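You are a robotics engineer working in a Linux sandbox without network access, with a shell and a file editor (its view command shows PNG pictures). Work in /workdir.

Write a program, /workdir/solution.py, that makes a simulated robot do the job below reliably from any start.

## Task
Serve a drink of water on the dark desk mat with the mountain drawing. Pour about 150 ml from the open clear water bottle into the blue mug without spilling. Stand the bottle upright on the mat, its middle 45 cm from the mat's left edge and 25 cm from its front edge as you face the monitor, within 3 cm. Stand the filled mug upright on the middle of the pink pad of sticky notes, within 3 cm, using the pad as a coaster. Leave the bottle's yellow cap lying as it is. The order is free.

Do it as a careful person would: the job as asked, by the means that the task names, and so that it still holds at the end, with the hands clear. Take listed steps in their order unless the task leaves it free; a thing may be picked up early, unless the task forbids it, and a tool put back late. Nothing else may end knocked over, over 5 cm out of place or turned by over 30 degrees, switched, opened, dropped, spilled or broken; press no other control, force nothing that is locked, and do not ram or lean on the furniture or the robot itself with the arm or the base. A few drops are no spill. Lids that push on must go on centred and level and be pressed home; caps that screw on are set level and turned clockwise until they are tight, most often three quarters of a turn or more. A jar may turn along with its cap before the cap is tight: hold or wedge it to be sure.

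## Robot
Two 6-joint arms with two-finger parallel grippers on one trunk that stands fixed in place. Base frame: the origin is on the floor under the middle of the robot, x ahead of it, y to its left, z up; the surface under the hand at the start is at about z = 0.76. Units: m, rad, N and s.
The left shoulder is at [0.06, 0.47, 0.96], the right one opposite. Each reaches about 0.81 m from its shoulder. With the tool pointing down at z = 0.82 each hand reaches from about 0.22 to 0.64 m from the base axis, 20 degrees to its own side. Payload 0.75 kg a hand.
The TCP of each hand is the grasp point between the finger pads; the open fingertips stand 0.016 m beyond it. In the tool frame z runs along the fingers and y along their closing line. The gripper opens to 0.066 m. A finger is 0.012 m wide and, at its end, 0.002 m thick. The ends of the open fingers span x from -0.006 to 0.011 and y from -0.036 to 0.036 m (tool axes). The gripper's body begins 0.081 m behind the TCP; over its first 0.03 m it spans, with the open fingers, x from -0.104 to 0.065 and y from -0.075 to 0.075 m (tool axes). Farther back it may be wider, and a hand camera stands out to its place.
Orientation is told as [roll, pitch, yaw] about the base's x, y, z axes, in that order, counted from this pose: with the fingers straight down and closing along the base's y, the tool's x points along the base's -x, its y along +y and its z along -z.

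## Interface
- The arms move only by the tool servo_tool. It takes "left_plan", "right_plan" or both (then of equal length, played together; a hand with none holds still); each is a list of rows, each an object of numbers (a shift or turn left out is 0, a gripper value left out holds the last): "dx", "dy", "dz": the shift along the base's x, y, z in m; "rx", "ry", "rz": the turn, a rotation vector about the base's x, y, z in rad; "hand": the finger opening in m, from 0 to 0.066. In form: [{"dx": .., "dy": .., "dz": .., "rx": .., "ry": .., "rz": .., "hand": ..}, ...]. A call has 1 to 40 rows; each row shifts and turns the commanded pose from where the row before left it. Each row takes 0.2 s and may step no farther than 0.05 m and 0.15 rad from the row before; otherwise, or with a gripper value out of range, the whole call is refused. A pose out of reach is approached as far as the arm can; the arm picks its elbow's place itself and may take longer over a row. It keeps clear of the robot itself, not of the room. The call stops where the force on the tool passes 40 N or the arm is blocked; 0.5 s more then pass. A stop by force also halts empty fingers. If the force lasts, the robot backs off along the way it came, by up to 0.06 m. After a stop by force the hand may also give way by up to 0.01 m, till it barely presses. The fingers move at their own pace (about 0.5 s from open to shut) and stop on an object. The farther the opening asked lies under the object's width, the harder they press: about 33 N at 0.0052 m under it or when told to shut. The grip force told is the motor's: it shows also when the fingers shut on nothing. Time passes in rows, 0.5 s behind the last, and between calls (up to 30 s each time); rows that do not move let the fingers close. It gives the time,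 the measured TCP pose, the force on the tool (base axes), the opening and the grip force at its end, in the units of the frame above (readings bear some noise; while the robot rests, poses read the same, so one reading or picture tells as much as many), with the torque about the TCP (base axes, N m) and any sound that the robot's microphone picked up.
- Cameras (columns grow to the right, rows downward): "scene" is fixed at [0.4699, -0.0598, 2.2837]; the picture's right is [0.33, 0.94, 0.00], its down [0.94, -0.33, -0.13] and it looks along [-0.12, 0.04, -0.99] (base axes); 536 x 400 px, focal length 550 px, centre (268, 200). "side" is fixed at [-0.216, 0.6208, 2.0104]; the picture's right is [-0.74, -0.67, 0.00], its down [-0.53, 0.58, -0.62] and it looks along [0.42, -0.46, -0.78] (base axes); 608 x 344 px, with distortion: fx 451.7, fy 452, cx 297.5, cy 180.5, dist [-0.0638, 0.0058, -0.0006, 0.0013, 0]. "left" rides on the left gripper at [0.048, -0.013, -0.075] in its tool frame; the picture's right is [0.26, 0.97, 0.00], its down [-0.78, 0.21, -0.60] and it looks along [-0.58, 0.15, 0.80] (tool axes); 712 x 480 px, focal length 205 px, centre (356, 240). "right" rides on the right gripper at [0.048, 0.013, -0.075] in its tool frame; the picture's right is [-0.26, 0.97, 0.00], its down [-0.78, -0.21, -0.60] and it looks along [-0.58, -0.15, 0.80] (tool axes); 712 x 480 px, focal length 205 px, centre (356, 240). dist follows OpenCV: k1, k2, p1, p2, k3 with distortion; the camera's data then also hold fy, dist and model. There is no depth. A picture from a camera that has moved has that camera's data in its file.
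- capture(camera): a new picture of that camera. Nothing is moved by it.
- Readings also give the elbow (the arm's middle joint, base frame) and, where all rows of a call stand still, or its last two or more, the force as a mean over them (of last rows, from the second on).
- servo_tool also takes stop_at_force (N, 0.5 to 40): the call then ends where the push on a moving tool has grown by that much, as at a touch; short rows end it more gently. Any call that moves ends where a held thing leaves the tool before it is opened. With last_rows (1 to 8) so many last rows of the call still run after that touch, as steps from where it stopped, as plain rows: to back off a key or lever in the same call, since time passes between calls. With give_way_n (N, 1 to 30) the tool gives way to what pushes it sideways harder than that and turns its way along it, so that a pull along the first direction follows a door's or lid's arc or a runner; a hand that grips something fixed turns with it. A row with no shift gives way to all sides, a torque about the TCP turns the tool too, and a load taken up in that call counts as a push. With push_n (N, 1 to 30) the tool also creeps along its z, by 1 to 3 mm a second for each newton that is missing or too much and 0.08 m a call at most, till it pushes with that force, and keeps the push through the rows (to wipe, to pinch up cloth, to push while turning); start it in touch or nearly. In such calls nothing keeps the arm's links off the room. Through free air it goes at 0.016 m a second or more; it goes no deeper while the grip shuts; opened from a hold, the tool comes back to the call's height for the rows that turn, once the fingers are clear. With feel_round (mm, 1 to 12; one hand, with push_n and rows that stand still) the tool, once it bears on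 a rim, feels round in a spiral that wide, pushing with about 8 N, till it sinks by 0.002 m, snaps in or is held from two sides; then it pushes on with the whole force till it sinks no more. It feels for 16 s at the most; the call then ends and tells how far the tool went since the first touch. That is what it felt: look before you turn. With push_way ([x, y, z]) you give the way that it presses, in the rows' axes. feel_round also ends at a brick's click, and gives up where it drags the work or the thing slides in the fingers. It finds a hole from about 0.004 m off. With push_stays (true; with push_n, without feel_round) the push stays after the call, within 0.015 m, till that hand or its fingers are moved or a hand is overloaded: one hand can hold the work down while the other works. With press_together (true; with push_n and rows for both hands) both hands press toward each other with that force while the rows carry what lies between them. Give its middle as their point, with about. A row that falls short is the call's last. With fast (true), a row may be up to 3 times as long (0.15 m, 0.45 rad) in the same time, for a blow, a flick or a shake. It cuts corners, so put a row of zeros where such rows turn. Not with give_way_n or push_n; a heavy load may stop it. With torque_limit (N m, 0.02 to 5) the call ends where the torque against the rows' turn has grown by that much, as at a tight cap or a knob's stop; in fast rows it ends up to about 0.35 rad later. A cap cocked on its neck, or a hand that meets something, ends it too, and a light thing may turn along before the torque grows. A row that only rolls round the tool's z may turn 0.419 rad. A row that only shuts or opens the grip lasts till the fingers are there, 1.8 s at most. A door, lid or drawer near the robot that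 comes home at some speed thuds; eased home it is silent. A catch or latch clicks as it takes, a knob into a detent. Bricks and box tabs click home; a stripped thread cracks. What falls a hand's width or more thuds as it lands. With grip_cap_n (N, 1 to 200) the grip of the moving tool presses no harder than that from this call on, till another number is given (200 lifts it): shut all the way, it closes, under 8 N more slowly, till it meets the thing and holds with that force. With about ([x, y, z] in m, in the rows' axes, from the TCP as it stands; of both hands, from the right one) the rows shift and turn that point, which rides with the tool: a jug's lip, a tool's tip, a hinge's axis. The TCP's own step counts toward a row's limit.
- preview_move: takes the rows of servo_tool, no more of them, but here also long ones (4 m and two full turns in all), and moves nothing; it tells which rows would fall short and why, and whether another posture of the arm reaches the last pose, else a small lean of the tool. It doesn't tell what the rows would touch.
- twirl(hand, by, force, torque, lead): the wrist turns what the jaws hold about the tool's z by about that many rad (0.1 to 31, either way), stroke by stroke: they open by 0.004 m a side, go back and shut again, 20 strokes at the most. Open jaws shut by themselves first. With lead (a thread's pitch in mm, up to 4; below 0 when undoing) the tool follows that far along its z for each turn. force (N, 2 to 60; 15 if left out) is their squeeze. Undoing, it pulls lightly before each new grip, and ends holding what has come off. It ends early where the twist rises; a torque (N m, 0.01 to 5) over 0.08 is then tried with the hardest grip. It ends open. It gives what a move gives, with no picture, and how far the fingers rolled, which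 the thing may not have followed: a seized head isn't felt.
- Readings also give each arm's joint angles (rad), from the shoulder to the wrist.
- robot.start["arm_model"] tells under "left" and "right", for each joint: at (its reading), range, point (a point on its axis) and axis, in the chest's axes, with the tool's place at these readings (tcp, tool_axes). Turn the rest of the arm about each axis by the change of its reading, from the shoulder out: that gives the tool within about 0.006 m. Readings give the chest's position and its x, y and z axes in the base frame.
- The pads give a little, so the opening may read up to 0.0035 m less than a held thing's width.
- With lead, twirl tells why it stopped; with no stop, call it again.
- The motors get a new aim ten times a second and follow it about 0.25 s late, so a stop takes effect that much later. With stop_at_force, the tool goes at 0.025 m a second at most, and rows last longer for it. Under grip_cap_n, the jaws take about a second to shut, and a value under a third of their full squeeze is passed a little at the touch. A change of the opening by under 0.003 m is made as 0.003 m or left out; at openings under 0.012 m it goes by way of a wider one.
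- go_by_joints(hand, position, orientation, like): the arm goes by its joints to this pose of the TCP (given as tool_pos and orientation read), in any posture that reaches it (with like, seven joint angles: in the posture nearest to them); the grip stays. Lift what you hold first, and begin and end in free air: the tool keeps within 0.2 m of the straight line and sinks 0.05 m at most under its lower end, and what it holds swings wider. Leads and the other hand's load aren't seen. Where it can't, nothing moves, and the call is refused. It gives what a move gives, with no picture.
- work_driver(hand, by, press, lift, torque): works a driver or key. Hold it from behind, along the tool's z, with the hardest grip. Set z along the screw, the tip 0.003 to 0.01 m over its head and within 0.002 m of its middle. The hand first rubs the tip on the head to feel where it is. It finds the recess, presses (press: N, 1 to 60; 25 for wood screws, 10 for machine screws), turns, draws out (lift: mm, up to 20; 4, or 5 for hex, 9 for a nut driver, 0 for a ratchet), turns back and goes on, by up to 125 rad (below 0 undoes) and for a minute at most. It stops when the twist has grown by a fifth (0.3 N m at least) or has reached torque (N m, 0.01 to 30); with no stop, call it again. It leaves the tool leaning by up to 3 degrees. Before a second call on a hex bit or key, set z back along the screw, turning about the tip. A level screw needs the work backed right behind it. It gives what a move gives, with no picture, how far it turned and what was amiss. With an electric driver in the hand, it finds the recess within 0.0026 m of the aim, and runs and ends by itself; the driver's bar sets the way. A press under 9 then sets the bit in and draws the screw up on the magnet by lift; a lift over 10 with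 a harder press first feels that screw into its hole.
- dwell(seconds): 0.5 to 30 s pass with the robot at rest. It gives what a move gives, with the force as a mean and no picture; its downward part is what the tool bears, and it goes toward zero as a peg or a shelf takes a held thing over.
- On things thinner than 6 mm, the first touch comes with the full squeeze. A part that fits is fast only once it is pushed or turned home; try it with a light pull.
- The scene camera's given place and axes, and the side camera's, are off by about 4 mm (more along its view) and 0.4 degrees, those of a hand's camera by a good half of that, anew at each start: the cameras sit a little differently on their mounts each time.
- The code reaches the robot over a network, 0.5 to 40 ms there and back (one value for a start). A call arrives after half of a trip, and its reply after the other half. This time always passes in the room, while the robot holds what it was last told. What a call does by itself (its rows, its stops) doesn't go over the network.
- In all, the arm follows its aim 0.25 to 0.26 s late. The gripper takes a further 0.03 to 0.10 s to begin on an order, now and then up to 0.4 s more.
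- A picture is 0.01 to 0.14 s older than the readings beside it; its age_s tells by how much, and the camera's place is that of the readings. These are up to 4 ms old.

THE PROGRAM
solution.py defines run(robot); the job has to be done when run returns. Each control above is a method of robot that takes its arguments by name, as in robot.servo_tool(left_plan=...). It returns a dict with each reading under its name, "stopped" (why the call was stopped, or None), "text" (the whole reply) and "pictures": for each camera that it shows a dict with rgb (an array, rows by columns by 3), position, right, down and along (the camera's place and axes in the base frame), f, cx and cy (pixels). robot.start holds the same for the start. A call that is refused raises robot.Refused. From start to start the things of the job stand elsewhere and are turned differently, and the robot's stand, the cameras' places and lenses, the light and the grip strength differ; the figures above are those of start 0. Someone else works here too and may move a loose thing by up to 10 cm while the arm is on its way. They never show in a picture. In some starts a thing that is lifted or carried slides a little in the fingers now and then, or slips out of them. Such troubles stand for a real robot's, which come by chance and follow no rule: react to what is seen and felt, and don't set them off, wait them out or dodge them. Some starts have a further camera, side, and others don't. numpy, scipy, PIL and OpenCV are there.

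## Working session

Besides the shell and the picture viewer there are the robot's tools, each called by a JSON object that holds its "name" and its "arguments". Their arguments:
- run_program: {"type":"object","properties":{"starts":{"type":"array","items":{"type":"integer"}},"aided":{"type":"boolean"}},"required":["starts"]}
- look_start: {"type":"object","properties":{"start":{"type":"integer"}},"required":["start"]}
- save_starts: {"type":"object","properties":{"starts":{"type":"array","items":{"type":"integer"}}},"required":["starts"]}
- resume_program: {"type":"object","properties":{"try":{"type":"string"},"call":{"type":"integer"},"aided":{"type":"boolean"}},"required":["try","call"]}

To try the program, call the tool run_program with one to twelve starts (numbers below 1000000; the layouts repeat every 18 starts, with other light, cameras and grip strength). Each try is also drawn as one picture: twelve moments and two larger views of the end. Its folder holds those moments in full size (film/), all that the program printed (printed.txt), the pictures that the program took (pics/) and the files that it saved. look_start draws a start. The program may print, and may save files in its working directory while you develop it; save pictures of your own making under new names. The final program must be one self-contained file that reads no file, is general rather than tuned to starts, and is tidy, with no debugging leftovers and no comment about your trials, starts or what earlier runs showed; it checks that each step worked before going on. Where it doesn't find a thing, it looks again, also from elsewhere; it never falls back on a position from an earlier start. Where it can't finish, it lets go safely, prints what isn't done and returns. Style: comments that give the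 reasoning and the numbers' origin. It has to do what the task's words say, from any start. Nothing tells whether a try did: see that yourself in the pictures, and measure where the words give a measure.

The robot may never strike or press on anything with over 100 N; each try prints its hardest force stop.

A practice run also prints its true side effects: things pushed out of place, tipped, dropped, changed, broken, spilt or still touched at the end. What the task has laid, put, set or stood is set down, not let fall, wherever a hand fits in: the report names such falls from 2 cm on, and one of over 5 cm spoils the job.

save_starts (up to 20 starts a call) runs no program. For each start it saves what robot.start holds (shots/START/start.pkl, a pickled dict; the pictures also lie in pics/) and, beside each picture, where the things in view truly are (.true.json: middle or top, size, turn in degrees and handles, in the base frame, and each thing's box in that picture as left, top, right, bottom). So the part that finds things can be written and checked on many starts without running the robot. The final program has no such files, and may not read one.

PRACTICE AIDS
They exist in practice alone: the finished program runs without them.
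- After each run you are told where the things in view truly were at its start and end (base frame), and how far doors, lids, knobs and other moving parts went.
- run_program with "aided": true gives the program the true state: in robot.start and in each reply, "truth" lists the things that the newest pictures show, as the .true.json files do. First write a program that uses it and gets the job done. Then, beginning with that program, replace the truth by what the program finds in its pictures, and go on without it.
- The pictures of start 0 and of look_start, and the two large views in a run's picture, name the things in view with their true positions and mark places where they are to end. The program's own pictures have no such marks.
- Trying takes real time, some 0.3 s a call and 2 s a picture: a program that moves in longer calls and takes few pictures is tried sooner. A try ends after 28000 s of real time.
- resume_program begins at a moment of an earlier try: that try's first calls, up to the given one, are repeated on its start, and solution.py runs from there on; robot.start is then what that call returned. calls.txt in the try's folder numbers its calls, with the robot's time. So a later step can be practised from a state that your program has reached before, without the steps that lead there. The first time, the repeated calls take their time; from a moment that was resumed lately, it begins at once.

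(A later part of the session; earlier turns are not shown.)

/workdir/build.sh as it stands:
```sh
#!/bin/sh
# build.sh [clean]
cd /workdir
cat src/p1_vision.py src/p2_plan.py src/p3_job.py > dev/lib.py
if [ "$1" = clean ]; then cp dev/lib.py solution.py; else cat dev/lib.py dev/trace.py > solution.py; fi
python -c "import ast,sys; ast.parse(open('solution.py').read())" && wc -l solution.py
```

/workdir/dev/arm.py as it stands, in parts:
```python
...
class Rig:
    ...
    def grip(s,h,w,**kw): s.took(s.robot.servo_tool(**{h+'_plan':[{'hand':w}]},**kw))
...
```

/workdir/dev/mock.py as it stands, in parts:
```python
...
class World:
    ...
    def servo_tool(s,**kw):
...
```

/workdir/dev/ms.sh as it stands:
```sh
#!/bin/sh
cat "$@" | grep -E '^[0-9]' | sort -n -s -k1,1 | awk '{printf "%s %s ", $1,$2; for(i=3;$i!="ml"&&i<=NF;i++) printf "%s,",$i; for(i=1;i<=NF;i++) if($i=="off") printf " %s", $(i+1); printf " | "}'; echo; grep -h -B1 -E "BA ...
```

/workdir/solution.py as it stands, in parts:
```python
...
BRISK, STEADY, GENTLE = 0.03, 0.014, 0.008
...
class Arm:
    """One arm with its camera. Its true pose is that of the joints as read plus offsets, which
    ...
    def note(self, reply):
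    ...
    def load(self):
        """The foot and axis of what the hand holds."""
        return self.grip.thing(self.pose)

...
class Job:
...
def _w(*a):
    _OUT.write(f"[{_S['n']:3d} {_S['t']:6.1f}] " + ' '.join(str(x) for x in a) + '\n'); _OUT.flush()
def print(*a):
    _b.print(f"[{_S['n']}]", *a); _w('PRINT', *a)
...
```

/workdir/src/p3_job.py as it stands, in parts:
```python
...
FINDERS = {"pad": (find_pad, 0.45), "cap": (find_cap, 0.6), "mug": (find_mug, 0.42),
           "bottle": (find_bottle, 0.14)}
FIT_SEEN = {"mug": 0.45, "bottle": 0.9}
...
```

View /workdir/v/a.png

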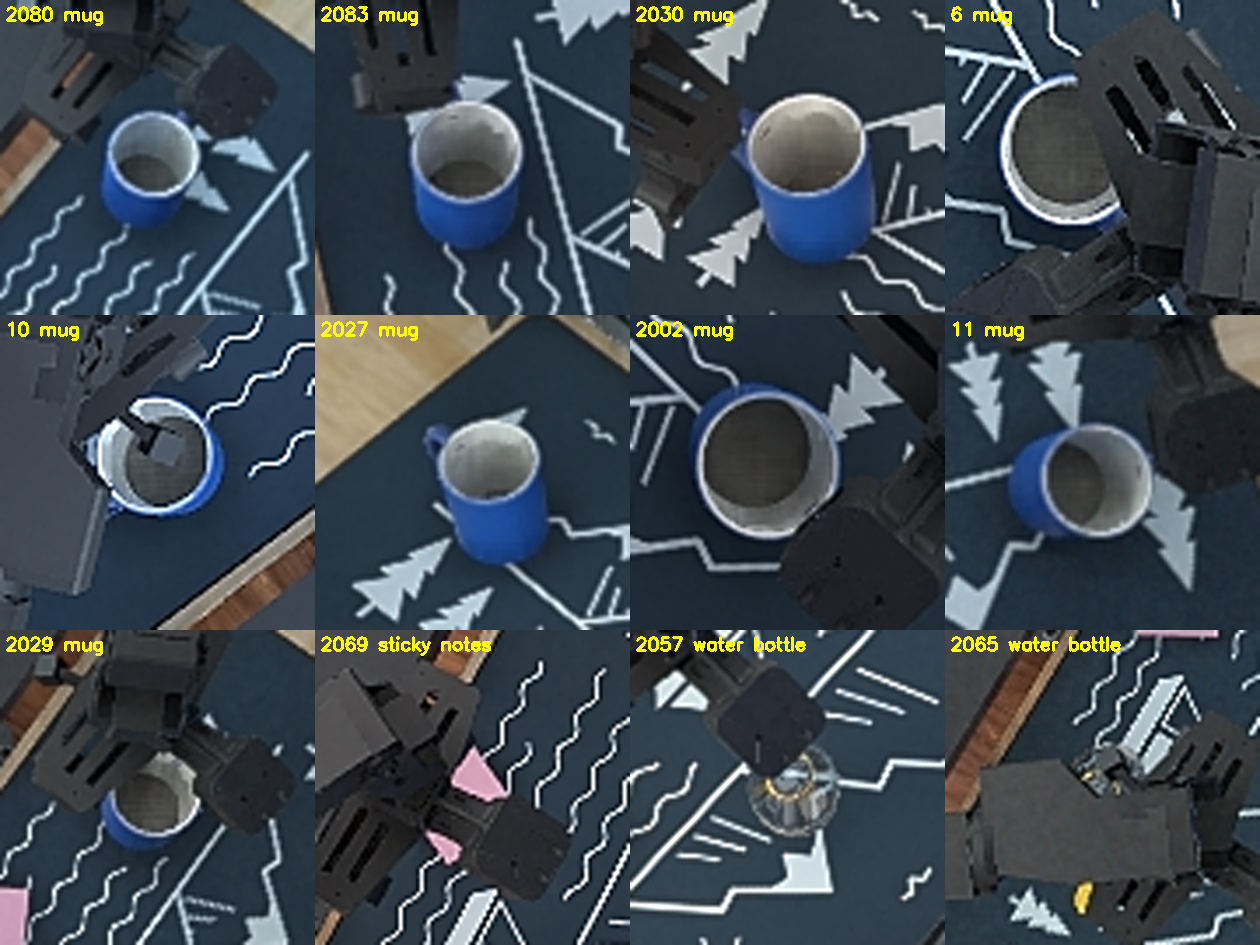

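```bash
cd /workdir; sed -i 's/"bottle": (find_bottle, 0.14)/"bottle": (find_bottle, 0.13)/' src/p3_job.py; ./build.sh; ls dev | tr '\n' ' '; grep -l "drag" dev/* /tmp/*.py 2>/dev/null; cd dev; (python mock.py plain 1 > /tmp/m1.txt 2>&1 &  python mock.py slide 1 > /tmp/m2.txt 2>&1; wait); ./ms.sh /tmp/m1.txt; ./ms.sh /tmp/m2.txt; tail -4 /tmp/m1.txt
```

```text
1899 solution.py
arm.py b1.py b2.py b3.py c1.py c2.py collect.py common.py e2.py e3.py ed.py f1.py f2.py f3.py g1.py g2.py g3.py g4.py g5.py h1.py h2.py h3.py h4.py h5.py h6.py held.py j1.py k1.py k2.py k3.py k4.py k5.py k6.py k7.py k8.py kin.py lib.py m1.py mock.py mock2.py mock3.py ms.sh p1.py p2.py reg.py s1.py show.py show.sh slides.py st.py t1.py t10.py t2.py t3.py t4.py t5.py t6.py t7.py t8.py t9.py trace.py u1.py u10.py u2.py u3.py u4.py u5.py u6.py u7.py u8.py u9.py v1.py w1.py w2.py w3.py w4.py w5.py w6.py w7.py w8.py dev/collect.py
dev/held.py
dev/lib.py
/tmp/e1.py
/tmp/e2.py
/tmp/e3.py
0 OK lm,rb, 0/4/14 | 1 OK lm,rb, 0/5/13 | 2 OK lm,rb, 1/5/13 | 3 OK lm,rb, 0/6/13 | 4 OK lm,rb, 0/5/13 | 5 OK lm,rb, 0/6/12 | 6 OK lm,rb, 1/6/12 | 7 OK lm,rb, 0/7/11 | 8 OK lm,rb,rm, 7/5/13 | 9 OK lm,rb,rm, 4/5/13 | 10 OK lm,rb,rm, 4/6/12 | 11 OK lm,rb, 1/8/10 | 12 OK lm,rb, 1/5/13 | 13 OK lm,rb, 0/4/14 | 14 OK lm,rb, 1/6/12 | 15 OK lm,rb,rm, 0/5/13 | 16 OK rb,rm, 1/5/13 | 17 OK lm,rb, 0/5/13 | 
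0 OK lm,rb, 0/4/14 | 1 OK lm,rb,rb,rb, 0/5/13 | 2 OK lm,rb, 1/5/13 | 3 OK lm,rb, 0/7/12 | 4 OK lm,rb, 0/5/13 | 5 OK lm,rb, 0/6/12 | 6 OK lm,rm,rb, 0/5/13 | 7 OK lm,rb, 0/7/11 | 8 OK lm,rb,rb,rm, 6/6/12 | 9 OK lm,rb,rb,rb,rm, 4/5/13 | 10 OK lm,rb,rm, 4/6/12 | 11 OK lm,rb,rb,rb, 1/8/10 | 12 OK lm,rb,rb, 1/5/13 | 13 OK lm,rb, 0/4/14 | 14 OK lm,rb,rb, 1/6/12 | 15 OK lm,rb,rm, 0/5/13 | 16 OK rb,rb,rb,rm, 0/5/13 | 17 OK lm,rb, 0/5/13 | 
14 OK  lm rb ml 149 fill 420 t 142 calls 86 pics 80 gap (0.011, 'right@96') jm 0.30 off 1/6/12 bend 1.75 cpu 2
15 OK  lm rb rm ml 149 fill 415 t 184 calls 108 pics 104 gap (0.006, 'right@116') jm 0.25 off 0/5/13 bend 1.67 cpu 4
16 OK  rb rm ml 150 fill 298 t 154 calls 90 pics 94 gap (0.011, 'right@63') jm 0.25 off 1/5/13 bend 1.61 cpu 4
17 OK  lm rb ml 155 fill 453 t 143 calls 84 pics 82 gap (0.012, 'right@110') jm 0.26 off 0/5/13 bend 1.96 cpu 1
```

```bash
cd /workdir; cat dev/collect.py; cat dev/slides.py; cat dev/show.sh
```

```text
# ======== data collection: slid and swung grips ========
def run(robot):
    global _OUT
    _OUT = open('out.txt', 'w'); r = _Robot(robot); job = Job(r)
    rng = np.random.default_rng(int(abs(robot.start['right_tool_pos'][0]) * 1e5) + int(abs(robot.start['pictures']['scene']['position'][0]) * 1e5))
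    def shot(tag):
        v = arm.view()
        _keep('held', v, tag=tag, pose=arm.pose, grip=copy.deepcopy(arm.grip), width=arm.width, bottle=desk.bottle.copy(),
              truth=[t for t in r.truth if t['name'] == 'water bottle'])
    try:
        job.map_desk(); job.clear_hands(); job.survey()
        desk, arm = job.desk, job.right
        az = plan_bottle_azimuth(desk, desk.bottle)
        if az is None: return
        job.take_posture(arm, BENT_UP)
        job.travel(arm, bottle_approach(BOTTLE_GRIP, desk.bottle, az, 0.14))
        job.line_up_with_bottle(az)
        arm.take("bottle", job.reach_round_bottle(az))
        shot('s0')
        base, grip0 = arm.stance, arm.grip
        last = rng.uniform(0.022, 0.045)
        for s in (rng.uniform(0.01, 0.02), rng.uniform(0.045, 0.06), last):
            arm.grip = None; arm.set_opening(WIDE_OPEN)
            arm.settle(shifted(base, s * UP), GENTLE)
            arm.send([{"hand": 0.0}])
            shot('slid %.0f' % (1000 * s))
        here = arm.stance
        arm.move(shifted(here, 0.06 * UP), GENTLE); shot('lifted')
        up = arm.stance; up[5] = deg(45)
        arm.move(up, STEADY); shot('rolled')
        up[5] = here[5]; arm.move(up, STEADY); arm.settle(shifted(here, -0.001 * UP), GENTLE)
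        way = heading(az + rng.choice([0, np.pi]) + rng.uniform(-0.9, 0.9))
        _w('drag', _dg(wrap(bearing(way) - az)))
        for k in range(1, 7):
            goal = shifted(here, 0.015 * k * way - 0.002 * k * UP)
            if desk.room('right', BENT_UP, goal, 0.06, skip=('bottle',)) < 0.005: break
            arm.move(goal, STEADY); shot('drag %d' % (15 * k))
    except Exception:
        _w(_tb.format_exc())
    finally:
        _pickle.dump(_LOG, open('log.pkl', 'wb'))
import glob,re
for f in sorted(glob.glob('/workdir/runs/*/out.txt')):
    last=None; moves=[]
    for l in open(f):
        m=re.search(r'take (\w+) width',l)
        if m: last=None; moves=[]; first=True
        m=re.search(r'^\[ *(\d+) +([\d.]+)\] +move (\w+) to \[([^]]*)\]',l)
        if m: moves.append((int(m[1]),m[2],m[4]))
        m=re.search(r'^\[ *(\d+) .*check_load (\w+) height ([\d.]+) axis\(tool\) \[([^]]*)\].*foot \[([^]]*)\] tilt ([\d.]+)',l)
        if m:
            h=float(m[3]); base=last if last is not None else (90 if m[2]=='bottle' else 78)
            if abs(h-base)>4.5: print(f.split('/')[-2],m[1],m[2],'%.0f->%.0f'%(base,h),'first' if last is None else '','footz',m[5].split()[-1],'tilt',m[6],len(moves),moves[-2:])
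            last=h; moves=[]
#!/bin/sh
# show.sh run from to : condensed log
grep -v -E "\]   follow +$|find_cap|-----$|set_opening" $1/out.txt | awk -v a=$2 -v b=$3 '{n=substr($0,2,3)+0; if(n>=a&&n<=b)print}' | sed -E "s/'water bottle'/B/; s/'mug'/M/; s/, 'sticky notes'.*//; s/ F \[[^]]*\]//; s/\.0([],])/\1/g; s/ +/ /g" | cut -c1-170
```

```bash
cd /workdir; python - <<'EOF'
import json,glob
ks=[json.load(open(glob.glob(f'runs/{r}/pics/*scene.json')[0]))['position'][0] for r in ('013_start1031','013_start1033','014_start1047')]
print(ks)
open('dev/inject.py','w').write('''

# ======== test hook: weaken the grip for a moment before a leg with the bottle ========
_SPARE = %r
_glide0, _carry0, _run0 = Arm.glide, Job.carry, run
def _carry(self, arm, *a, **k):
    _S['carrying'] = arm.grip.name == 'bottle'; _S['poured'] = self.poured > 0
    try: return _carry0(self, arm, *a, **k)
    finally: _S['carrying'] = False
def _glide(self, stances, pace):
    if _S.get('carrying') and pace == STEADY and self.grip is not None and _S['plan']:
        key = 'after' if _S['poured'] else 'before'
        if key in _S['plan']:
            _S['plan'][key] -= 1
            if _S['plan'][key] < 0:
                del _S['plan'][key]; _w('INJECT', key)
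                self.robot.servo_tool(right_plan=[{'hand': 0.0}, {}, {}], grip_cap_n=1)
                self.note(self.robot.servo_tool(right_plan=[{'hand': 0.0}], grip_cap_n=200))
    return _glide0(self, stances, pace)
Arm.glide, Job.carry = _glide, _carry
def run(robot):
    x = robot.start['pictures']['scene']['position'][0]
    rng = np.random.default_rng(int(abs(x) * 1e5))
    _S['plan'] = {} if min(abs(x - s) for s in _SPARE) < 1e-4 else dict(before=rng.integers(0, 2), after=rng.integers(0, 2))
    _run0(robot)
''' % ks)
EOF
./build.sh; cat dev/inject.py >> solution.py; python -c "import solution"
```

```text
[0.3837, 0.6026, -0.1355]
1899 solution.py
```

{"name": "run_program", "arguments": {"starts": [1031,1033,1047,1052,1053,1054,1055,1056,1057], "aided": true}}

```text
start 1031: the program ran to its end; ended at 165 s after 178 calls; force stops 0; side effects: none; picture: runs/020_start1031/film.png
truly, at the start (base frame, m): water bottle middle [0.447, -0.249, 0.87], turned 123.0 degrees; mug middle [0.433, 0.039, 0.811], turned 90.0 degrees; desk mat top [0.37, -0.14, 0.763], turned -90.0 degrees; sticky notes middle [0.271, -0.089, 0.768], turned 48.0 degrees; headphone level knob middle [0.584, -0.366, 0.942], turned to 0.0 degrees (shut 0.0, open 270.0); desk mat middle [0.41, -0.155, 0.762], turned -90.0 degrees; input button middle [0.591, -0.366, 0.898], slid to -0.0 (shut 0.0, open 0.002); lid middle [0.35, -0.38, 0.77], turned -90.0 degrees; headphone amplifier middle [0.67, -0.337, 0.94], turned -90.0 degrees; amplifier volume knob middle [0.591, 0.132, 0.902], turned to 0.0 degrees (shut 0.0, open 270.0); remote control middle [0.628, -0.204, 0.826], turned -90.0 degrees; audio converter middle [0.671, -0.333, 0.897], turned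 -90.0 degrees; organiser tray middle [0.646, -0.196, 0.825], turned -90.0 degrees; monitor screen middle [0.689, -0.07, 1.184], turned to -0.0 degrees (shut 0.0, open 14.0); watch puck middle [0.545, -0.426, 0.793], turned to 0.0 degrees (shut 0.0, open 88.0); game controller middle [0.695, -0.092, 0.918], turned -84.0 degrees
truly, at the end (base frame, m): water bottle middle [0.454, -0.147, 0.87], turned 92.0 degrees; mug middle [0.269, -0.077, 0.821], turned 83.0 degrees; desk mat top [0.37, -0.14, 0.763], turned -90.0 degrees; sticky notes middle [0.271, -0.09, 0.768], turned 48.0 degrees; mini computer middle [0.686, -0.547, 0.961], turned -91.0 degrees; headphone level knob middle [0.584, -0.366, 0.942], turned to 0.0 degrees (shut 0.0, open 270.0); drive dock middle [0.686, -0.548, 0.894], turned -91.0 degrees; watch puck middle [0.545, -0.426, 0.793], turned to 0.0 degrees (shut 0.0, open 88.0); lid middle [0.35, -0.38, 0.77], turned -90.0 degrees; wireless charger middle [0.569, -0.462, 0.77], turned -89.0 degrees; monitor power button middle [0.691, -0.396, 1.046], slid to -0.0 (shut 0.0, open 0.002); headphones middle [0.766, -0.708, 0.992], turned 4.0 degrees; headphone amplifier middle [0.67, -0.337, 0.94], turned -90.0 degrees; audio converter middle [0.671, -0.333, 0.897], turned -90.0 degrees
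truly, parts that move: headphone level knob turns from 0 (shut) to 270 (open) degrees: 0 at the start, 0 to 0 on the way, 0 at the end; input button slides from 0 (shut) to 2 (open) mm: -0 at the start, -0 to -0 on the way, -0 at the end; amplifier volume knob turns from 0 (shut) to 270 (open) degrees: 0 at the start, 0 to 0 on the way, 0 at the end; monitor screen turns from 0 (shut) to 14 (open) degrees: -0 at the start, -0 to -0 on the way, -0 at the end; watch puck turns from 0 (shut) to 88 (open) degrees: 0 at the start, 0 to 0 on the way, 0 at the end; computer power button slides from 0 (shut) to 2 (open) mm: -0 at the start, -0 to -0 on the way, -0 at the end; amplifier power switch turns from 0 (shut) to 34 (open) degrees: -0 at the start, -0 to -0 on the way, -0 at the end; screen standby button slides from 0 (shut) to 2 (open) mm: -0 at the start, -0 to -0 on the way, -0 at the end
[157] The mug holds 156 ml.
[178] Done: the drink is served.
bottle-goal [-7.   8.5  0. ] mug-pad [-4.3 -5.5 10. ]

start 1033: the program ran to its end; ended at 173 s after 191 calls; force stops 0; side effects: none; picture: runs/020_start1033/film.png
truly, at the start (base frame, m): water bottle middle [0.513, -0.109, 0.87], turned 20.0 degrees; mug middle [0.331, 0.159, 0.811], turned 90.0 degrees; desk mat top [0.37, 0.06, 0.763], turned -90.0 degrees; sticky notes middle [0.297, -0.006, 0.768], turned -79.0 degrees; speaker middle [0.728, -0.731, 1.058], turned -117.0 degrees; amplifier volume knob middle [0.591, 0.332, 0.902], turned to 0.0 degrees (shut 0.0, open 270.0); desk mat middle [0.411, 0.046, 0.762], turned -90.0 degrees; monitor screen middle [0.689, 0.13, 1.184], turned to -0.0 degrees (shut 0.0, open 14.0); amplifier valve middle [0.67, 0.296, 0.966],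 turned -90.0 degrees; speaker stand middle [0.726, -0.727, 0.838], turned -117.0 degrees; remote control middle [0.628, 0.244, 0.826], turned -90.0 degrees; portable drive middle [0.682, 0.228, 0.895], turned -90.0 degrees; lens cover middle [0.639, 0.146, 1.4], turned to -0.0 degrees (shut 0.0, open 150.0)
truly, at the end (base frame, m): water bottle middle [0.464, 0.044, 0.87], turned 69.0 degrees; mug middle [0.295, 0.006, 0.821], turned 87.0 degrees; desk mat top [0.37, 0.06, 0.763], turned -90.0 degrees; sticky notes middle [0.297, -0.006, 0.768], turned -79.0 degrees; speaker middle [0.728, -0.731, 1.058], turned -117.0 degrees; headphones middle [0.766, -0.508, 0.992], turned 4.0 degrees; mini computer middle [0.686, -0.347, 0.961], turned -91.0 degrees; speaker stand middle [0.726, -0.727, 0.838], turned -117.0 degrees; amplifier volume knob middle [0.591, 0.332, 0.902], turned to 0.0 degrees (shut 0.0, open 270.0); drive dock middle [0.686, -0.348, 0.894], turned -91.0 degrees; headphone charging cradle middle [0.766, -0.508, 0.884], turned -90.0 degrees
truly, parts that move: amplifier volume knob turns from 0 (shut) to 270 (open) degrees: 0 at the start, 0 to 0 on the way, 0 at the end; monitor screen turns from 0 (shut) to 14 (open) degrees: -0 at the start, -0 to -0 on the way, -0 at the end; lens cover turns from 0 (shut) to 150 (open) degrees: -0 at the start, -0 to -0 on the way, -0 at the end; amplifier power switch turns from 0 (shut) to 34 (open) degrees: -0 at the start, -0 to -0 on the way, -0 at the end; headphone level knob turns from 0 (shut) to 270 (open) degrees: 0 at the start, 0 to 0 on the way, 0 at the end; headphone amplifier power switch turns from 0 (shut) to 34 (open) degrees: -0 at the start, -0 to -0 on the way, -0 at the end; input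 button slides from 0 (shut) to 2 (open) mm: -0 at the start, -0 to -0 on the way, -0 at the end; watch puck turns from 0 (shut) to 88 (open) degrees: 0 at the start, 0 to 0 on the way, 0 at the end
[165] The mug holds 154 ml.
[191] Done: the drink is served.
bottle-goal [3.  0.3 0. ] mug-pad [-5.2 -8.5 10. ]

start 1047: the program ran to its end; ended at 163 s after 175 calls; force stops 0; side effects: none; picture: runs/020_start1047/film.png
truly, at the start (base frame, m): water bottle middle [0.449, -0.285, 0.87], turned -43.0 degrees; mug middle [0.422, 0.116, 0.811], turned 90.0 degrees; desk mat top [0.37, -0.14, 0.763], turned -90.0 degrees; sticky notes middle [0.309, -0.098, 0.768], turned 43.0 degrees; desk mat middle [0.411, -0.154, 0.762], turned -90.0 degrees; headphone level knob middle [0.584, -0.366, 0.942], turned to 0.0 degrees (shut 0.0, open 270.0); lid middle [0.35, -0.38, 0.77], turned -90.0 degrees; amplifier volume knob middle [0.591, 0.132, 0.902], turned to 0.0 degrees (shut 0.0, open 270.0); remote control middle [0.628, -0.204, 0.826], turned -90.0 degrees; amplifier valve middle [0.67, 0.096, 0.966], turned -90.0 degrees; monitor screen middle [0.689, -0.07, 1.184], turned to -0.0 degrees (shut 0.0, open 14.0); headphone amplifier middle [0.67, -0.336, 0.94], turned -90.0 degrees; organiser tray middle [0.646, -0.196, 0.825], turned -90.0 degrees; audio converter middle [0.671, -0.333, 0.897], turned -90.0 degrees; remote control middle [0.628, 0.044, 0.826], turned -90.0 degrees; game controller middle [0.695, -0.092, 0.918], turned -84.0 degrees
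truly, at the end (base frame, m): water bottle middle [0.464, -0.162, 0.87], turned 13.0 degrees; mug middle [0.297, -0.09, 0.821], turned 101.0 degrees; desk mat top [0.37, -0.14, 0.763], turned -90.0 degrees; sticky notes middle [0.309, -0.098, 0.768], turned 43.0 degrees; mini computer middle [0.686, -0.547, 0.961], turned -91.0 degrees; headphone level knob middle [0.584, -0.366, 0.942], turned to 0.0 degrees (shut 0.0, open 270.0); drive dock middle [0.686, -0.548, 0.894], turned -91.0 degrees; lid middle [0.35, -0.38, 0.77], turned -90.0 degrees; watch puck middle [0.545, -0.426, 0.793], turned to 0.0 degrees (shut 0.0, open 88.0); wireless charger middle [0.569, -0.462, 0.77], turned -89.0 degrees; monitor power button middle [0.691, -0.395, 1.046], slid to -0.0 (shut 0.0, open 0.002); media keypad middle [0.636, -0.599, 0.768], turned -89.0 degrees; headphones middle [0.766, -0.708, 0.992], turned 4.0 degrees; headphone amplifier middle [0.67, -0.336, 0.94], turned -90.0 degrees; audio converter middle [0.671, -0.333, 0.897], turned -90.0 degrees
truly, parts that move: headphone level knob turns from 0 (shut) to 270 (open) degrees: 0 at the start, 0 to 0 on the way, 0 at the end; amplifier volume knob turns from 0 (shut) to 270 (open) degrees: 0 at the start, 0 to 0 on the way, 0 at the end; monitor screen turns from 0 (shut) to 14 (open) degrees: -0 at the start, -0 to -0 on the way, -0 at the end; watch puck turns from 0 (shut) to 88 (open) degrees: 0 at the start, 0 to 0 on the way, 0 at the end; computer power button slides from 0 (shut) to 2 (open) mm: -0 at the start, -0 to -0 on the way, -0 at the end; input button slides from 0 (shut) to 2 (open) mm: -0 at the start, -0 to -0 on the way, -0 at the end; screen standby button slides from 0 (shut) to 2 (open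) mm: -0 at the start, -0 to -0 on the way, -0 at the end; headphone amplifier power switch turns from 0 (shut) to 34 (open) degrees: -0 at the start, -0 to -0 on the way, -0 at the end
[155] The mug holds 147 ml.
[175] Done: the drink is served.
bottle-goal [ 3.  -1.5  0. ] mug-pad [ -3.5 -10.2  10. ]

start 1052: the program ran to its end; ended at 310 s after 300 calls; force stops 0; side effects: none; picture: runs/020_start1052/film.png
truly, at the start (base frame, m): water bottle middle [0.42, -0.34, 0.87], turned -90.0 degrees; mug middle [0.449, 0.067, 0.811], turned 90.0 degrees; desk mat top [0.37, -0.19, 0.763], turned -90.0 degrees; sticky notes middle [0.369, -0.221, 0.768], turned 52.0 degrees; amplifier volume knob middle [0.591, 0.082, 0.902], turned to 0.0 degrees (shut 0.0, open 270.0); amplifier valve middle [0.67, 0.046, 0.966], turned -90.0 degrees; desk mat middle [0.411, -0.204, 0.762], turned -90.0 degrees; headphone level knob middle [0.584, -0.416, 0.942], turned to 0.0 degrees (shut 0.0, open 270.0); monitor screen middle [0.689, -0.12, 1.184], turned to -0.0 degrees (shut 0.0, open 14.0); remote control middle [0.628, -0.006, 0.826], turned -90.0 degrees; valve amplifier middle [0.677, 0.108, 0.906], turned -90.0 degrees; portable drive middle [0.682, -0.022, 0.895], turned -90.0 degrees; lid middle [0.35, -0.43, 0.77], turned -90.0 degrees; organiser tray middle [0.646, -0.006, 0.825], turned -90.0 degrees
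truly, at the end (base frame, m): water bottle middle [0.466, -0.209, 0.87], turned 24.0 degrees; mug middle [0.367, -0.207, 0.821], turned 101.0 degrees; desk mat top [0.37, -0.19, 0.763], turned -90.0 degrees; sticky notes middle [0.369, -0.221, 0.768], turned 52.0 degrees; lid middle [0.35, -0.43, 0.77], turned -90.0 degrees; computer power button middle [0.589, -0.535, 0.979], slid to -0.0 (shut 0.0, open 0.002); headphone level knob middle [0.584, -0.416, 0.942], turned to 0.0 degrees (shut 0.0, open 270.0); watch puck middle [0.545, -0.476, 0.793], turned to 0.0 degrees (shut 0.0, open 88.0); wireless charger middle [0.569, -0.512, 0.77], turned -89.0 degrees; mini computer middle [0.686, -0.597, 0.961], turned -91.0 degrees
truly, parts that move: amplifier volume knob turns from 0 (shut) to 270 (open) degrees: 0 at the start, 0 to 0 on the way, 0 at the end; headphone level knob turns from 0 (shut) to 270 (open) degrees: 0 at the start, 0 to 0 on the way, 0 at the end; monitor screen turns from 0 (shut) to 14 (open) degrees: -0 at the start, -0 to -0 on the way, -0 at the end; watch puck turns from 0 (shut) to 88 (open) degrees: 0 at the start, 0 to 0 on the way, 0 at the end; computer power button slides from 0 (shut) to 2 (open) mm: -0 at the start, -0 to -0 on the way, -0 at the end; amplifier gain switch turns from 0 (shut) to 34 (open) degrees: -0 at the start, -0 to -0 on the way, -0 at the end; amplifier power switch turns from 0 (shut) to 34 (open) degrees: -0 at the start, -0 to -0 on the way, -0 at the end; screen standby button slides from 0 (shut) to 2 (open) mm: -0 at the start, -0 to -0 on the way, -0 at the end
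[14] Setback: the mug is not where it was.
[15] The mug now stands at [0.5 0. ].
[92] Setback: the bottle has slid in the fingers.
[240] The mug holds 154 ml.
[300] Done: the drink is served.
bottle-goal [5.  0.7 0. ] mug-pad [ 0.9 -3.9 10. ]

start 1053: the program ran to its end; ended at 214 s after 224 calls; force stops 0; side effects: none; picture: runs/020_start1053/film.png
truly, at the start (base frame, m): water bottle middle [0.409, -0.174, 0.87], turned -158.0 degrees; mug middle [0.495, 0.073, 0.811], turned 90.0 degrees; desk mat top [0.37, -0.09, 0.763], turned -90.0 degrees; sticky notes middle [0.247, -0.191, 0.768], turned 95.0 degrees; headphone level knob middle [0.584, -0.316, 0.942], turned to 0.0 degrees (shut 0.0, open 270.0); input button middle [0.592, -0.316, 0.898], slid to -0.0 (shut 0.0, open 0.002); lid middle [0.35, -0.33, 0.77], turned -90.0 degrees; computer power button middle [0.589, -0.435, 0.979], slid to -0.0 (shut 0.0, open 0.002); headphone amplifier middle [0.67, -0.286, 0.94], turned -90.0 degrees; desk mat middle [0.411, -0.104, 0.762], turned -90.0 degrees; amplifier volume knob middle [0.591, 0.182, 0.902], turned to 0.0 degrees (shut 0.0, open 270.0); audio converter middle [0.671, -0.283, 0.897], turned -90.0 degrees; watch puck middle [0.545, -0.376, 0.793], turned to 0.0 degrees (shut 0.0, open 88.0); remote control middle [0.628, -0.154, 0.826], turned -90.0 degrees; organiser tray middle [0.646, -0.146, 0.825], turned -90.0 degrees; amplifier valve middle [0.67, 0.146, 0.966], turned -90.0 degrees
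truly, at the end (base frame, m): water bottle middle [0.462, -0.107, 0.87], turned 170.0 degrees; mug middle [0.246, -0.179, 0.821], turned 105.0 degrees; desk mat top [0.37, -0.09, 0.763], turned -90.0 degrees; sticky notes middle [0.247, -0.19, 0.768], turned 96.0 degrees; computer power button middle [0.589, -0.435, 0.979], slid to -0.0 (shut 0.0, open 0.002); lid middle [0.35, -0.33, 0.77], turned -90.0 degrees; headphone level knob middle [0.584, -0.316, 0.942], turned to 0.0 degrees (shut 0.0, open 270.0); watch puck middle [0.545, -0.376, 0.793], turned to 0.0 degrees (shut 0.0, open 88.0); wireless charger middle [0.569, -0.412, 0.77], turned -89.0 degrees
truly, parts that move: headphone level knob turns from 0 (shut) to 270 (open) degrees: 0 at the start, 0 to 0 on the way, 0 at the end; input button slides from 0 (shut) to 2 (open) mm: -0 at the start, -0 to -0 on the way, -0 at the end; computer power button slides from 0 (shut) to 2 (open) mm: -0 at the start, -0 to -0 on the way, -0 at the end; amplifier volume knob turns from 0 (shut) to 270 (open) degrees: 0 at the start, 0 to 0 on the way, 0 at the end; watch puck turns from 0 (shut) to 88 (open) degrees: 0 at the start, 0 to 0 on the way, 0 at the end; monitor screen turns from 0 (shut) to 14 (open) degrees: -0 at the start, -0 to -0 on the way, -0 at the end; amplifier power switch turns from 0 (shut) to 34 (open) degrees: -0 at the start, -0 to -0 on the way, -0 at the end; monitor turntable turns from 0 (shut) to 6 (open) degrees: 0 at the start, 0 to 0 on the way, 0 at the end
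[166] The mug holds 149 ml.
[224] Done: the drink is served.
bottle-goal [ 1.  -1.4  0. ] mug-pad [ 1.3 -4.6 10. ]

start 1054: the program ran to its end; ended at 220 s after 230 calls; force stops 1, the hardest at 40 N; side effects: none; picture: runs/020_start1054/film.png
truly, at the start (base frame, m): water bottle middle [0.484, -0.207, 0.87], turned 169.0 degrees; mug middle [0.302, 0.194, 0.811], turned 90.0 degrees; desk mat top [0.37, -0.04, 0.763], turned -90.0 degrees; sticky notes middle [0.362, -0.093, 0.768], turned 34.0 degrees; headphone level knob middle [0.584, -0.266, 0.942], turned to 0.0 degrees (shut 0.0, open 270.0); lid middle [0.35, -0.28, 0.77], turned -90.0 degrees; desk mat middle [0.411, -0.054, 0.762], turned -90.0 degrees; input button middle [0.592, -0.266, 0.898], slid to -0.0 (shut 0.0, open 0.002); amplifier volume knob middle [0.591, 0.232, 0.902], turned to 0.0 degrees (shut 0.0, open 270.0); headphone amplifier middle [0.67, -0.236, 0.94], turned -90.0 degrees; remote control middle [0.628, -0.104, 0.826], turned -90.0 degrees; watch puck middle [0.545, -0.326, 0.793], turned to 0.0 degrees (shut 0.0, open 88.0); audio converter middle [0.671, -0.233, 0.897], turned -90.0 degrees; organiser tray middle [0.646, -0.096, 0.825], turned -90.0 degrees; amplifier valve middle [0.67, 0.196, 0.966], turned -90.0 degrees; remote control middle [0.628, 0.144, 0.826], turned -90.0 degrees
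truly, at the end (base frame, m): water bottle middle [0.463, -0.053, 0.87], turned -144.0 degrees; mug middle [0.352, -0.081, 0.821], turned 124.0 degrees; desk mat top [0.37, -0.04, 0.763], turned -90.0 degrees; sticky notes middle [0.362, -0.093, 0.768], turned 35.0 degrees; mini computer middle [0.686, -0.447, 0.961], turned -91.0 degrees; drive dock middle [0.686, -0.448, 0.894], turned -91.0 degrees; headphones middle [0.766, -0.608, 0.992], turned 4.0 degrees; media keypad middle [0.636, -0.499, 0.768], turned -89.0 degrees; speaker middle [0.728, -0.831, 1.058], turned -117.0 degrees; headphone level knob middle [0.584, -0.266, 0.942], turned to 0.0 degrees (shut 0.0, open 270.0); wireless charger middle [0.569, -0.362, 0.77], turned -89.0 degrees; watch puck middle [0.545, -0.326, 0.793], turned to 0.0 degrees (shut 0.0, open 88.0); lid middle [0.35, -0.28, 0.77], turned -90.0 degrees
truly, parts that move: headphone level knob turns from 0 (shut) to 270 (open) degrees: 0 at the start, 0 to 0 on the way, 0 at the end; input button slides from 0 (shut) to 2 (open) mm: -0 at the start, -0 to -0 on the way, -0 at the end; amplifier volume knob turns from 0 (shut) to 270 (open) degrees: 0 at the start, 0 to 0 on the way, 0 at the end; watch puck turns from 0 (shut) to 88 (open) degrees: 0 at the start, 0 to 0 on the way, 0 at the end; monitor screen turns from 0 (shut) to 14 (open) degrees: -0 at the start, -0 to -0 on the way, -0 at the end; computer power button slides from 0 (shut) to 2 (open) mm: -0 at the start, -0 to -0 on the way, -0 at the end; amplifier gain switch turns from 0 (shut) to 34 (open) degrees: -0 at the start, -0 to -0 on the way, -0 at the end; amplifier power switch turns from 0 (shut) to 34 (open) degrees: -0 at the start, -0 to -0 on the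 way, -0 at the end
[135] The mug holds 152 ml.
[178] Setback: the mug has slid in the fingers.
[230] Done: the drink is served.
bottle-goal [3.  2.2 0. ] mug-pad [-0.3 -4.3 10. ]

start 1055: the program ran to its end; ended at 350 s after 335 calls; force stops 0; side effects: none; picture: runs/020_start1055/film.png
truly, at the start (base frame, m): water bottle middle [0.478, 0.016, 0.87], turned -145.0 degrees; mug middle [0.424, 0.363, 0.811], turned 90.0 degrees; desk mat top [0.37, 0.06, 0.763], turned -90.0 degrees; sticky notes middle [0.286, -0.087, 0.768], turned 74.0 degrees; speaker middle [0.728, -0.731, 1.058], turned -117.0 degrees; amplifier volume knob middle [0.591, 0.332, 0.902], turned to 0.0 degrees (shut 0.0, open 270.0); amplifier valve middle [0.67, 0.296, 0.966], turned -90.0 degrees; monitor screen middle [0.689, 0.13, 1.184], turned to -0.0 degrees (shut 0.0, open 14.0); headphones middle [0.766, -0.508, 0.992], turned 4.0 degrees; speaker stand middle [0.726, -0.727, 0.838], turned -117.0 degrees; mini computer middle [0.686, -0.347, 0.961], turned -91.0 degrees; headphone charging cradle middle [0.766, -0.508, 0.884], turned -90.0 degrees; drive dock middle [0.686, -0.348, 0.894], turned -91.0 degrees; media keypad middle [0.636, -0.399, 0.768], turned -89.0 degrees; valve amplifier middle [0.677, 0.358, 0.906], turned -90.0 degrees
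truly, at the end (base frame, m): water bottle middle [0.466, 0.04, 0.87], turned -144.0 degrees; mug middle [0.296, -0.076, 0.821], turned 85.0 degrees; desk mat top [0.37, 0.06, 0.763], turned -90.0 degrees; sticky notes middle [0.287, -0.088, 0.768], turned 74.0 degrees; speaker middle [0.728, -0.731, 1.058], turned -117.0 degrees; computer power button middle [0.589, -0.285, 0.979], slid to -0.0 (shut 0.0, open 0.002); mini computer middle [0.686, -0.347, 0.961], turned -91.0 degrees; headphones middle [0.766, -0.508, 0.992], turned 4.0 degrees; speaker stand middle [0.726, -0.727, 0.838], turned -117.0 degrees; amplifier volume knob middle [0.591, 0.332, 0.902], turned to 0.0 degrees (shut 0.0, open 270.0); drive dock middle [0.686, -0.348, 0.894], turned -91.0 degrees
truly, parts that move: amplifier volume knob turns from 0 (shut) to 270 (open) degrees: 0 at the start, 0 to 0 on the way, 0 at the end; monitor screen turns from 0 (shut) to 14 (open) degrees: -0 at the start, -0 to -0 on the way, -0 at the end; amplifier gain switch turns from 0 (shut) to 34 (open) degrees: -0 at the start, -0 to -0 on the way, -0 at the end; amplifier power switch turns from 0 (shut) to 34 (open) degrees: -0 at the start, -0 to -0 on the way, -0 at the end; screen standby button slides from 0 (shut) to 2 (open) mm: -0 at the start, -0 to -0 on the way, -0 at the end; headphone level knob turns from 0 (shut) to 270 (open) degrees: 0 at the start, 0 to 0 on the way, 0 at the end; watch puck turns from 0 (shut) to 88 (open) degrees: 0 at the start, 0 to 0 on the way, 0 at the end; mute button slides from 0 (shut) to 2 (open) mm: -0 at the start, -0 to -0 on the way, -0 at the end
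[81] Setback: the bottle has slid in the fingers.
[84] Setback: there is no way for the right hand.
[90] Setback: there is no way for the right hand.
[104] Setback: there is no way for the right hand.
[172] Setback: the bottle is not where it was.
[301] The mug holds 156 ml.
[335] Done: the drink is served.
bottle-goal [ 5.  -3.9  0. ] mug-pad [ 7.9 -7.  10. ]

start 1056: the program ran to its end; ended at 248 s after 245 calls; force stops 0; side effects: none; picture: runs/020_start1056/film.png
truly, at the start (base frame, m): water bottle middle [0.306, -0.158, 0.87], turned -89.0 degrees; mug middle [0.352, 0.213, 0.811], turned 90.0 degrees; desk mat top [0.37, -0.04, 0.763], turned -90.0 degrees; sticky notes middle [0.307, -0.066, 0.768], turned 15.0 degrees; amplifier volume knob middle [0.591, 0.232, 0.902], turned to 0.0 degrees (shut 0.0, open 270.0); amplifier valve middle [0.67, 0.196, 0.966], turned -90.0 degrees; desk mat middle [0.41, -0.054, 0.762], turned -90.0 degrees; lid middle [0.35, -0.28, 0.77], turned -90.0 degrees; headphone level knob middle [0.584, -0.266, 0.942], turned to 0.0 degrees (shut 0.0, open 270.0); remote control middle [0.628, 0.144, 0.826], turned -90.0 degrees; valve amplifier middle [0.677, 0.258, 0.906], turned -90.0 degrees; portable drive middle [0.682, 0.129, 0.895], turned -90.0 degrees; organiser tray middle [0.646, 0.144, 0.825], turned -90.0 degrees; monitor screen middle [0.689, 0.03, 1.184], turned to -0.0 degrees (shut 0.0, open 14.0)
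truly, at the end (base frame, m): water bottle middle [0.459, -0.053, 0.87], turned -111.0 degrees; mug middle [0.308, -0.051, 0.821], turned 87.0 degrees; desk mat top [0.37, -0.04, 0.763], turned -90.0 degrees; sticky notes middle [0.307, -0.067, 0.768], turned 15.0 degrees; mini computer middle [0.686, -0.447, 0.961], turned -91.0 degrees; drive dock middle [0.686, -0.448, 0.894], turned -91.0 degrees; headphones middle [0.766, -0.608, 0.992], turned 4.0 degrees; media keypad middle [0.636, -0.499, 0.768], turned -89.0 degrees; speaker middle [0.728, -0.831, 1.058], turned -117.0 degrees; headphone level knob middle [0.584, -0.266, 0.942], turned to 0.0 degrees (shut 0.0, open 270.0); wireless charger middle [0.569, -0.362, 0.77], turned -89.0 degrees; watch puck middle [0.545, -0.326, 0.793], turned to 0.0 degrees (shut 0.0, open 88.0); headphone charging cradle middle [0.766, -0.608, 0.884], turned -90.0 degrees; lid middle [0.35, -0.28, 0.77], turned -90.0 degrees
truly, parts that move: amplifier volume knob turns from 0 (shut) to 270 (open) degrees: 0 at the start, 0 to 0 on the way, 0 at the end; headphone level knob turns from 0 (shut) to 270 (open) degrees: 0 at the start, 0 to 0 on the way, 0 at the end; monitor screen turns from 0 (shut) to 14 (open) degrees: -0 at the start, -0 to -0 on the way, -0 at the end; computer power button slides from 0 (shut) to 2 (open) mm: -0 at the start, -0 to -0 on the way, -0 at the end; laptop lid turns from 0 (shut) to 125 (open) degrees: 0 at the start, 0 to 0 on the way, 0 at the end; amplifier power switch turns from 0 (shut) to 34 (open) degrees: -0 at the start, -0 to -0 on the way, -0 at the end; amplifier gain switch turns from 0 (shut) to 34 (open) degrees: -0 at the start, -0 to -0 on the way, -0 at the end; screen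 standby button slides from 0 (shut) to 2 (open) mm: -0 at the start, -0 to -0 on the way, -0 at the end
[69] Setback: the bottle has slid in the fingers.
[217] The mug holds 152 ml.
[245] Done: the drink is served.
bottle-goal [-3.   4.3  0. ] mug-pad [-2.8 -5.8 10. ]

start 1057: the program ran to its end; ended at 170 s after 183 calls; force stops 0; side effects: none; picture: runs/020_start1057/film.png
truly, at the start (base frame, m): water bottle middle [0.308, -0.275, 0.87], turned 31.0 degrees; mug middle [0.332, 0.097, 0.811], turned 90.0 degrees; desk mat top [0.37, -0.14, 0.763], turned -90.0 degrees; sticky notes middle [0.275, -0.097, 0.768], turned 30.0 degrees; headphone level knob middle [0.584, -0.366, 0.942], turned to 0.0 degrees (shut 0.0, open 270.0); input button middle [0.591, -0.366, 0.898], slid to -0.0 (shut 0.0, open 0.002); lid middle [0.35, -0.38, 0.77], turned -90.0 degrees; computer power button middle [0.589, -0.485, 0.979], slid to -0.0 (shut 0.0, open 0.002); desk mat middle [0.41, -0.155, 0.762], turned -90.0 degrees; headphone amplifier middle [0.67, -0.337, 0.94], turned -90.0 degrees; amplifier volume knob middle [0.591, 0.132, 0.902], turned to 0.0 degrees (shut 0.0, open 270.0); audio converter middle [0.671, -0.333, 0.897], turned -90.0 degrees; watch puck middle [0.545, -0.426, 0.793], turned to 0.0 degrees (shut 0.0, open 88.0); remote control middle [0.628, -0.204, 0.826], turned -90.0 degrees; organiser tray middle [0.646, -0.196, 0.825], turned -90.0 degrees; wireless charger middle [0.569, -0.462, 0.77], turned -89.0 degrees
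truly, at the end (base frame, m): water bottle middle [0.453, -0.151, 0.87], turned -14.0 degrees; mug middle [0.272, -0.085, 0.821], turned 95.0 degrees; desk mat top [0.37, -0.14, 0.763], turned -90.0 degrees; sticky notes middle [0.275, -0.098, 0.768], turned 30.0 degrees; mini computer middle [0.686, -0.547, 0.961], turned -91.0 degrees; headphone level knob middle [0.584, -0.366, 0.942], turned to 0.0 degrees (shut 0.0, open 270.0); drive dock middle [0.686, -0.548, 0.894], turned -91.0 degrees; watch puck middle [0.545, -0.426, 0.793], turned to 0.0 degrees (shut 0.0, open 88.0); lid middle [0.35, -0.38, 0.77], turned -90.0 degrees; wireless charger middle [0.569, -0.462, 0.77], turned -89.0 degrees; monitor power button middle [0.691, -0.396, 1.046], slid to -0.0 (shut 0.0, open 0.002); media keypad middle [0.636, -0.599, 0.768], turned -89.0 degrees; headphone amplifier middle [0.67, -0.337, 0.94], turned -90.0 degrees; headphones middle [0.766, -0.708, 0.992], turned 4.0 degrees; audio converter middle [0.671, -0.333, 0.897], turned -90.0 degrees
truly, parts that move: headphone level knob turns from 0 (shut) to 270 (open) degrees: 0 at the start, 0 to 0 on the way, 0 at the end; input button slides from 0 (shut) to 2 (open) mm: -0 at the start, -0 to -0 on the way, -0 at the end; computer power button slides from 0 (shut) to 2 (open) mm: -0 at the start, -0 to -0 on the way, -0 at the end; amplifier volume knob turns from 0 (shut) to 270 (open) degrees: 0 at the start, 0 to 0 on the way, 0 at the end; watch puck turns from 0 (shut) to 88 (open) degrees: 0 at the start, 0 to 0 on the way, 0 at the end; monitor screen turns from 0 (shut) to 14 (open) degrees: -0 at the start, -0 to -0 on the way, -0 at the end; mute button slides from 0 (shut) to 2 (open) mm: -0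 at the start, -0 to -0 on the way, -0 at the end; screen standby button slides from 0 (shut) to 2 (open) mm: -0 at the start, -0 to -0 on the way, -0 at the end
[160] The mug holds 149 ml.
[183] Done: the drink is served.
bottle-goal [-9.   6.3  0. ] mug-pad [-1.5 -6.  10. ]
```

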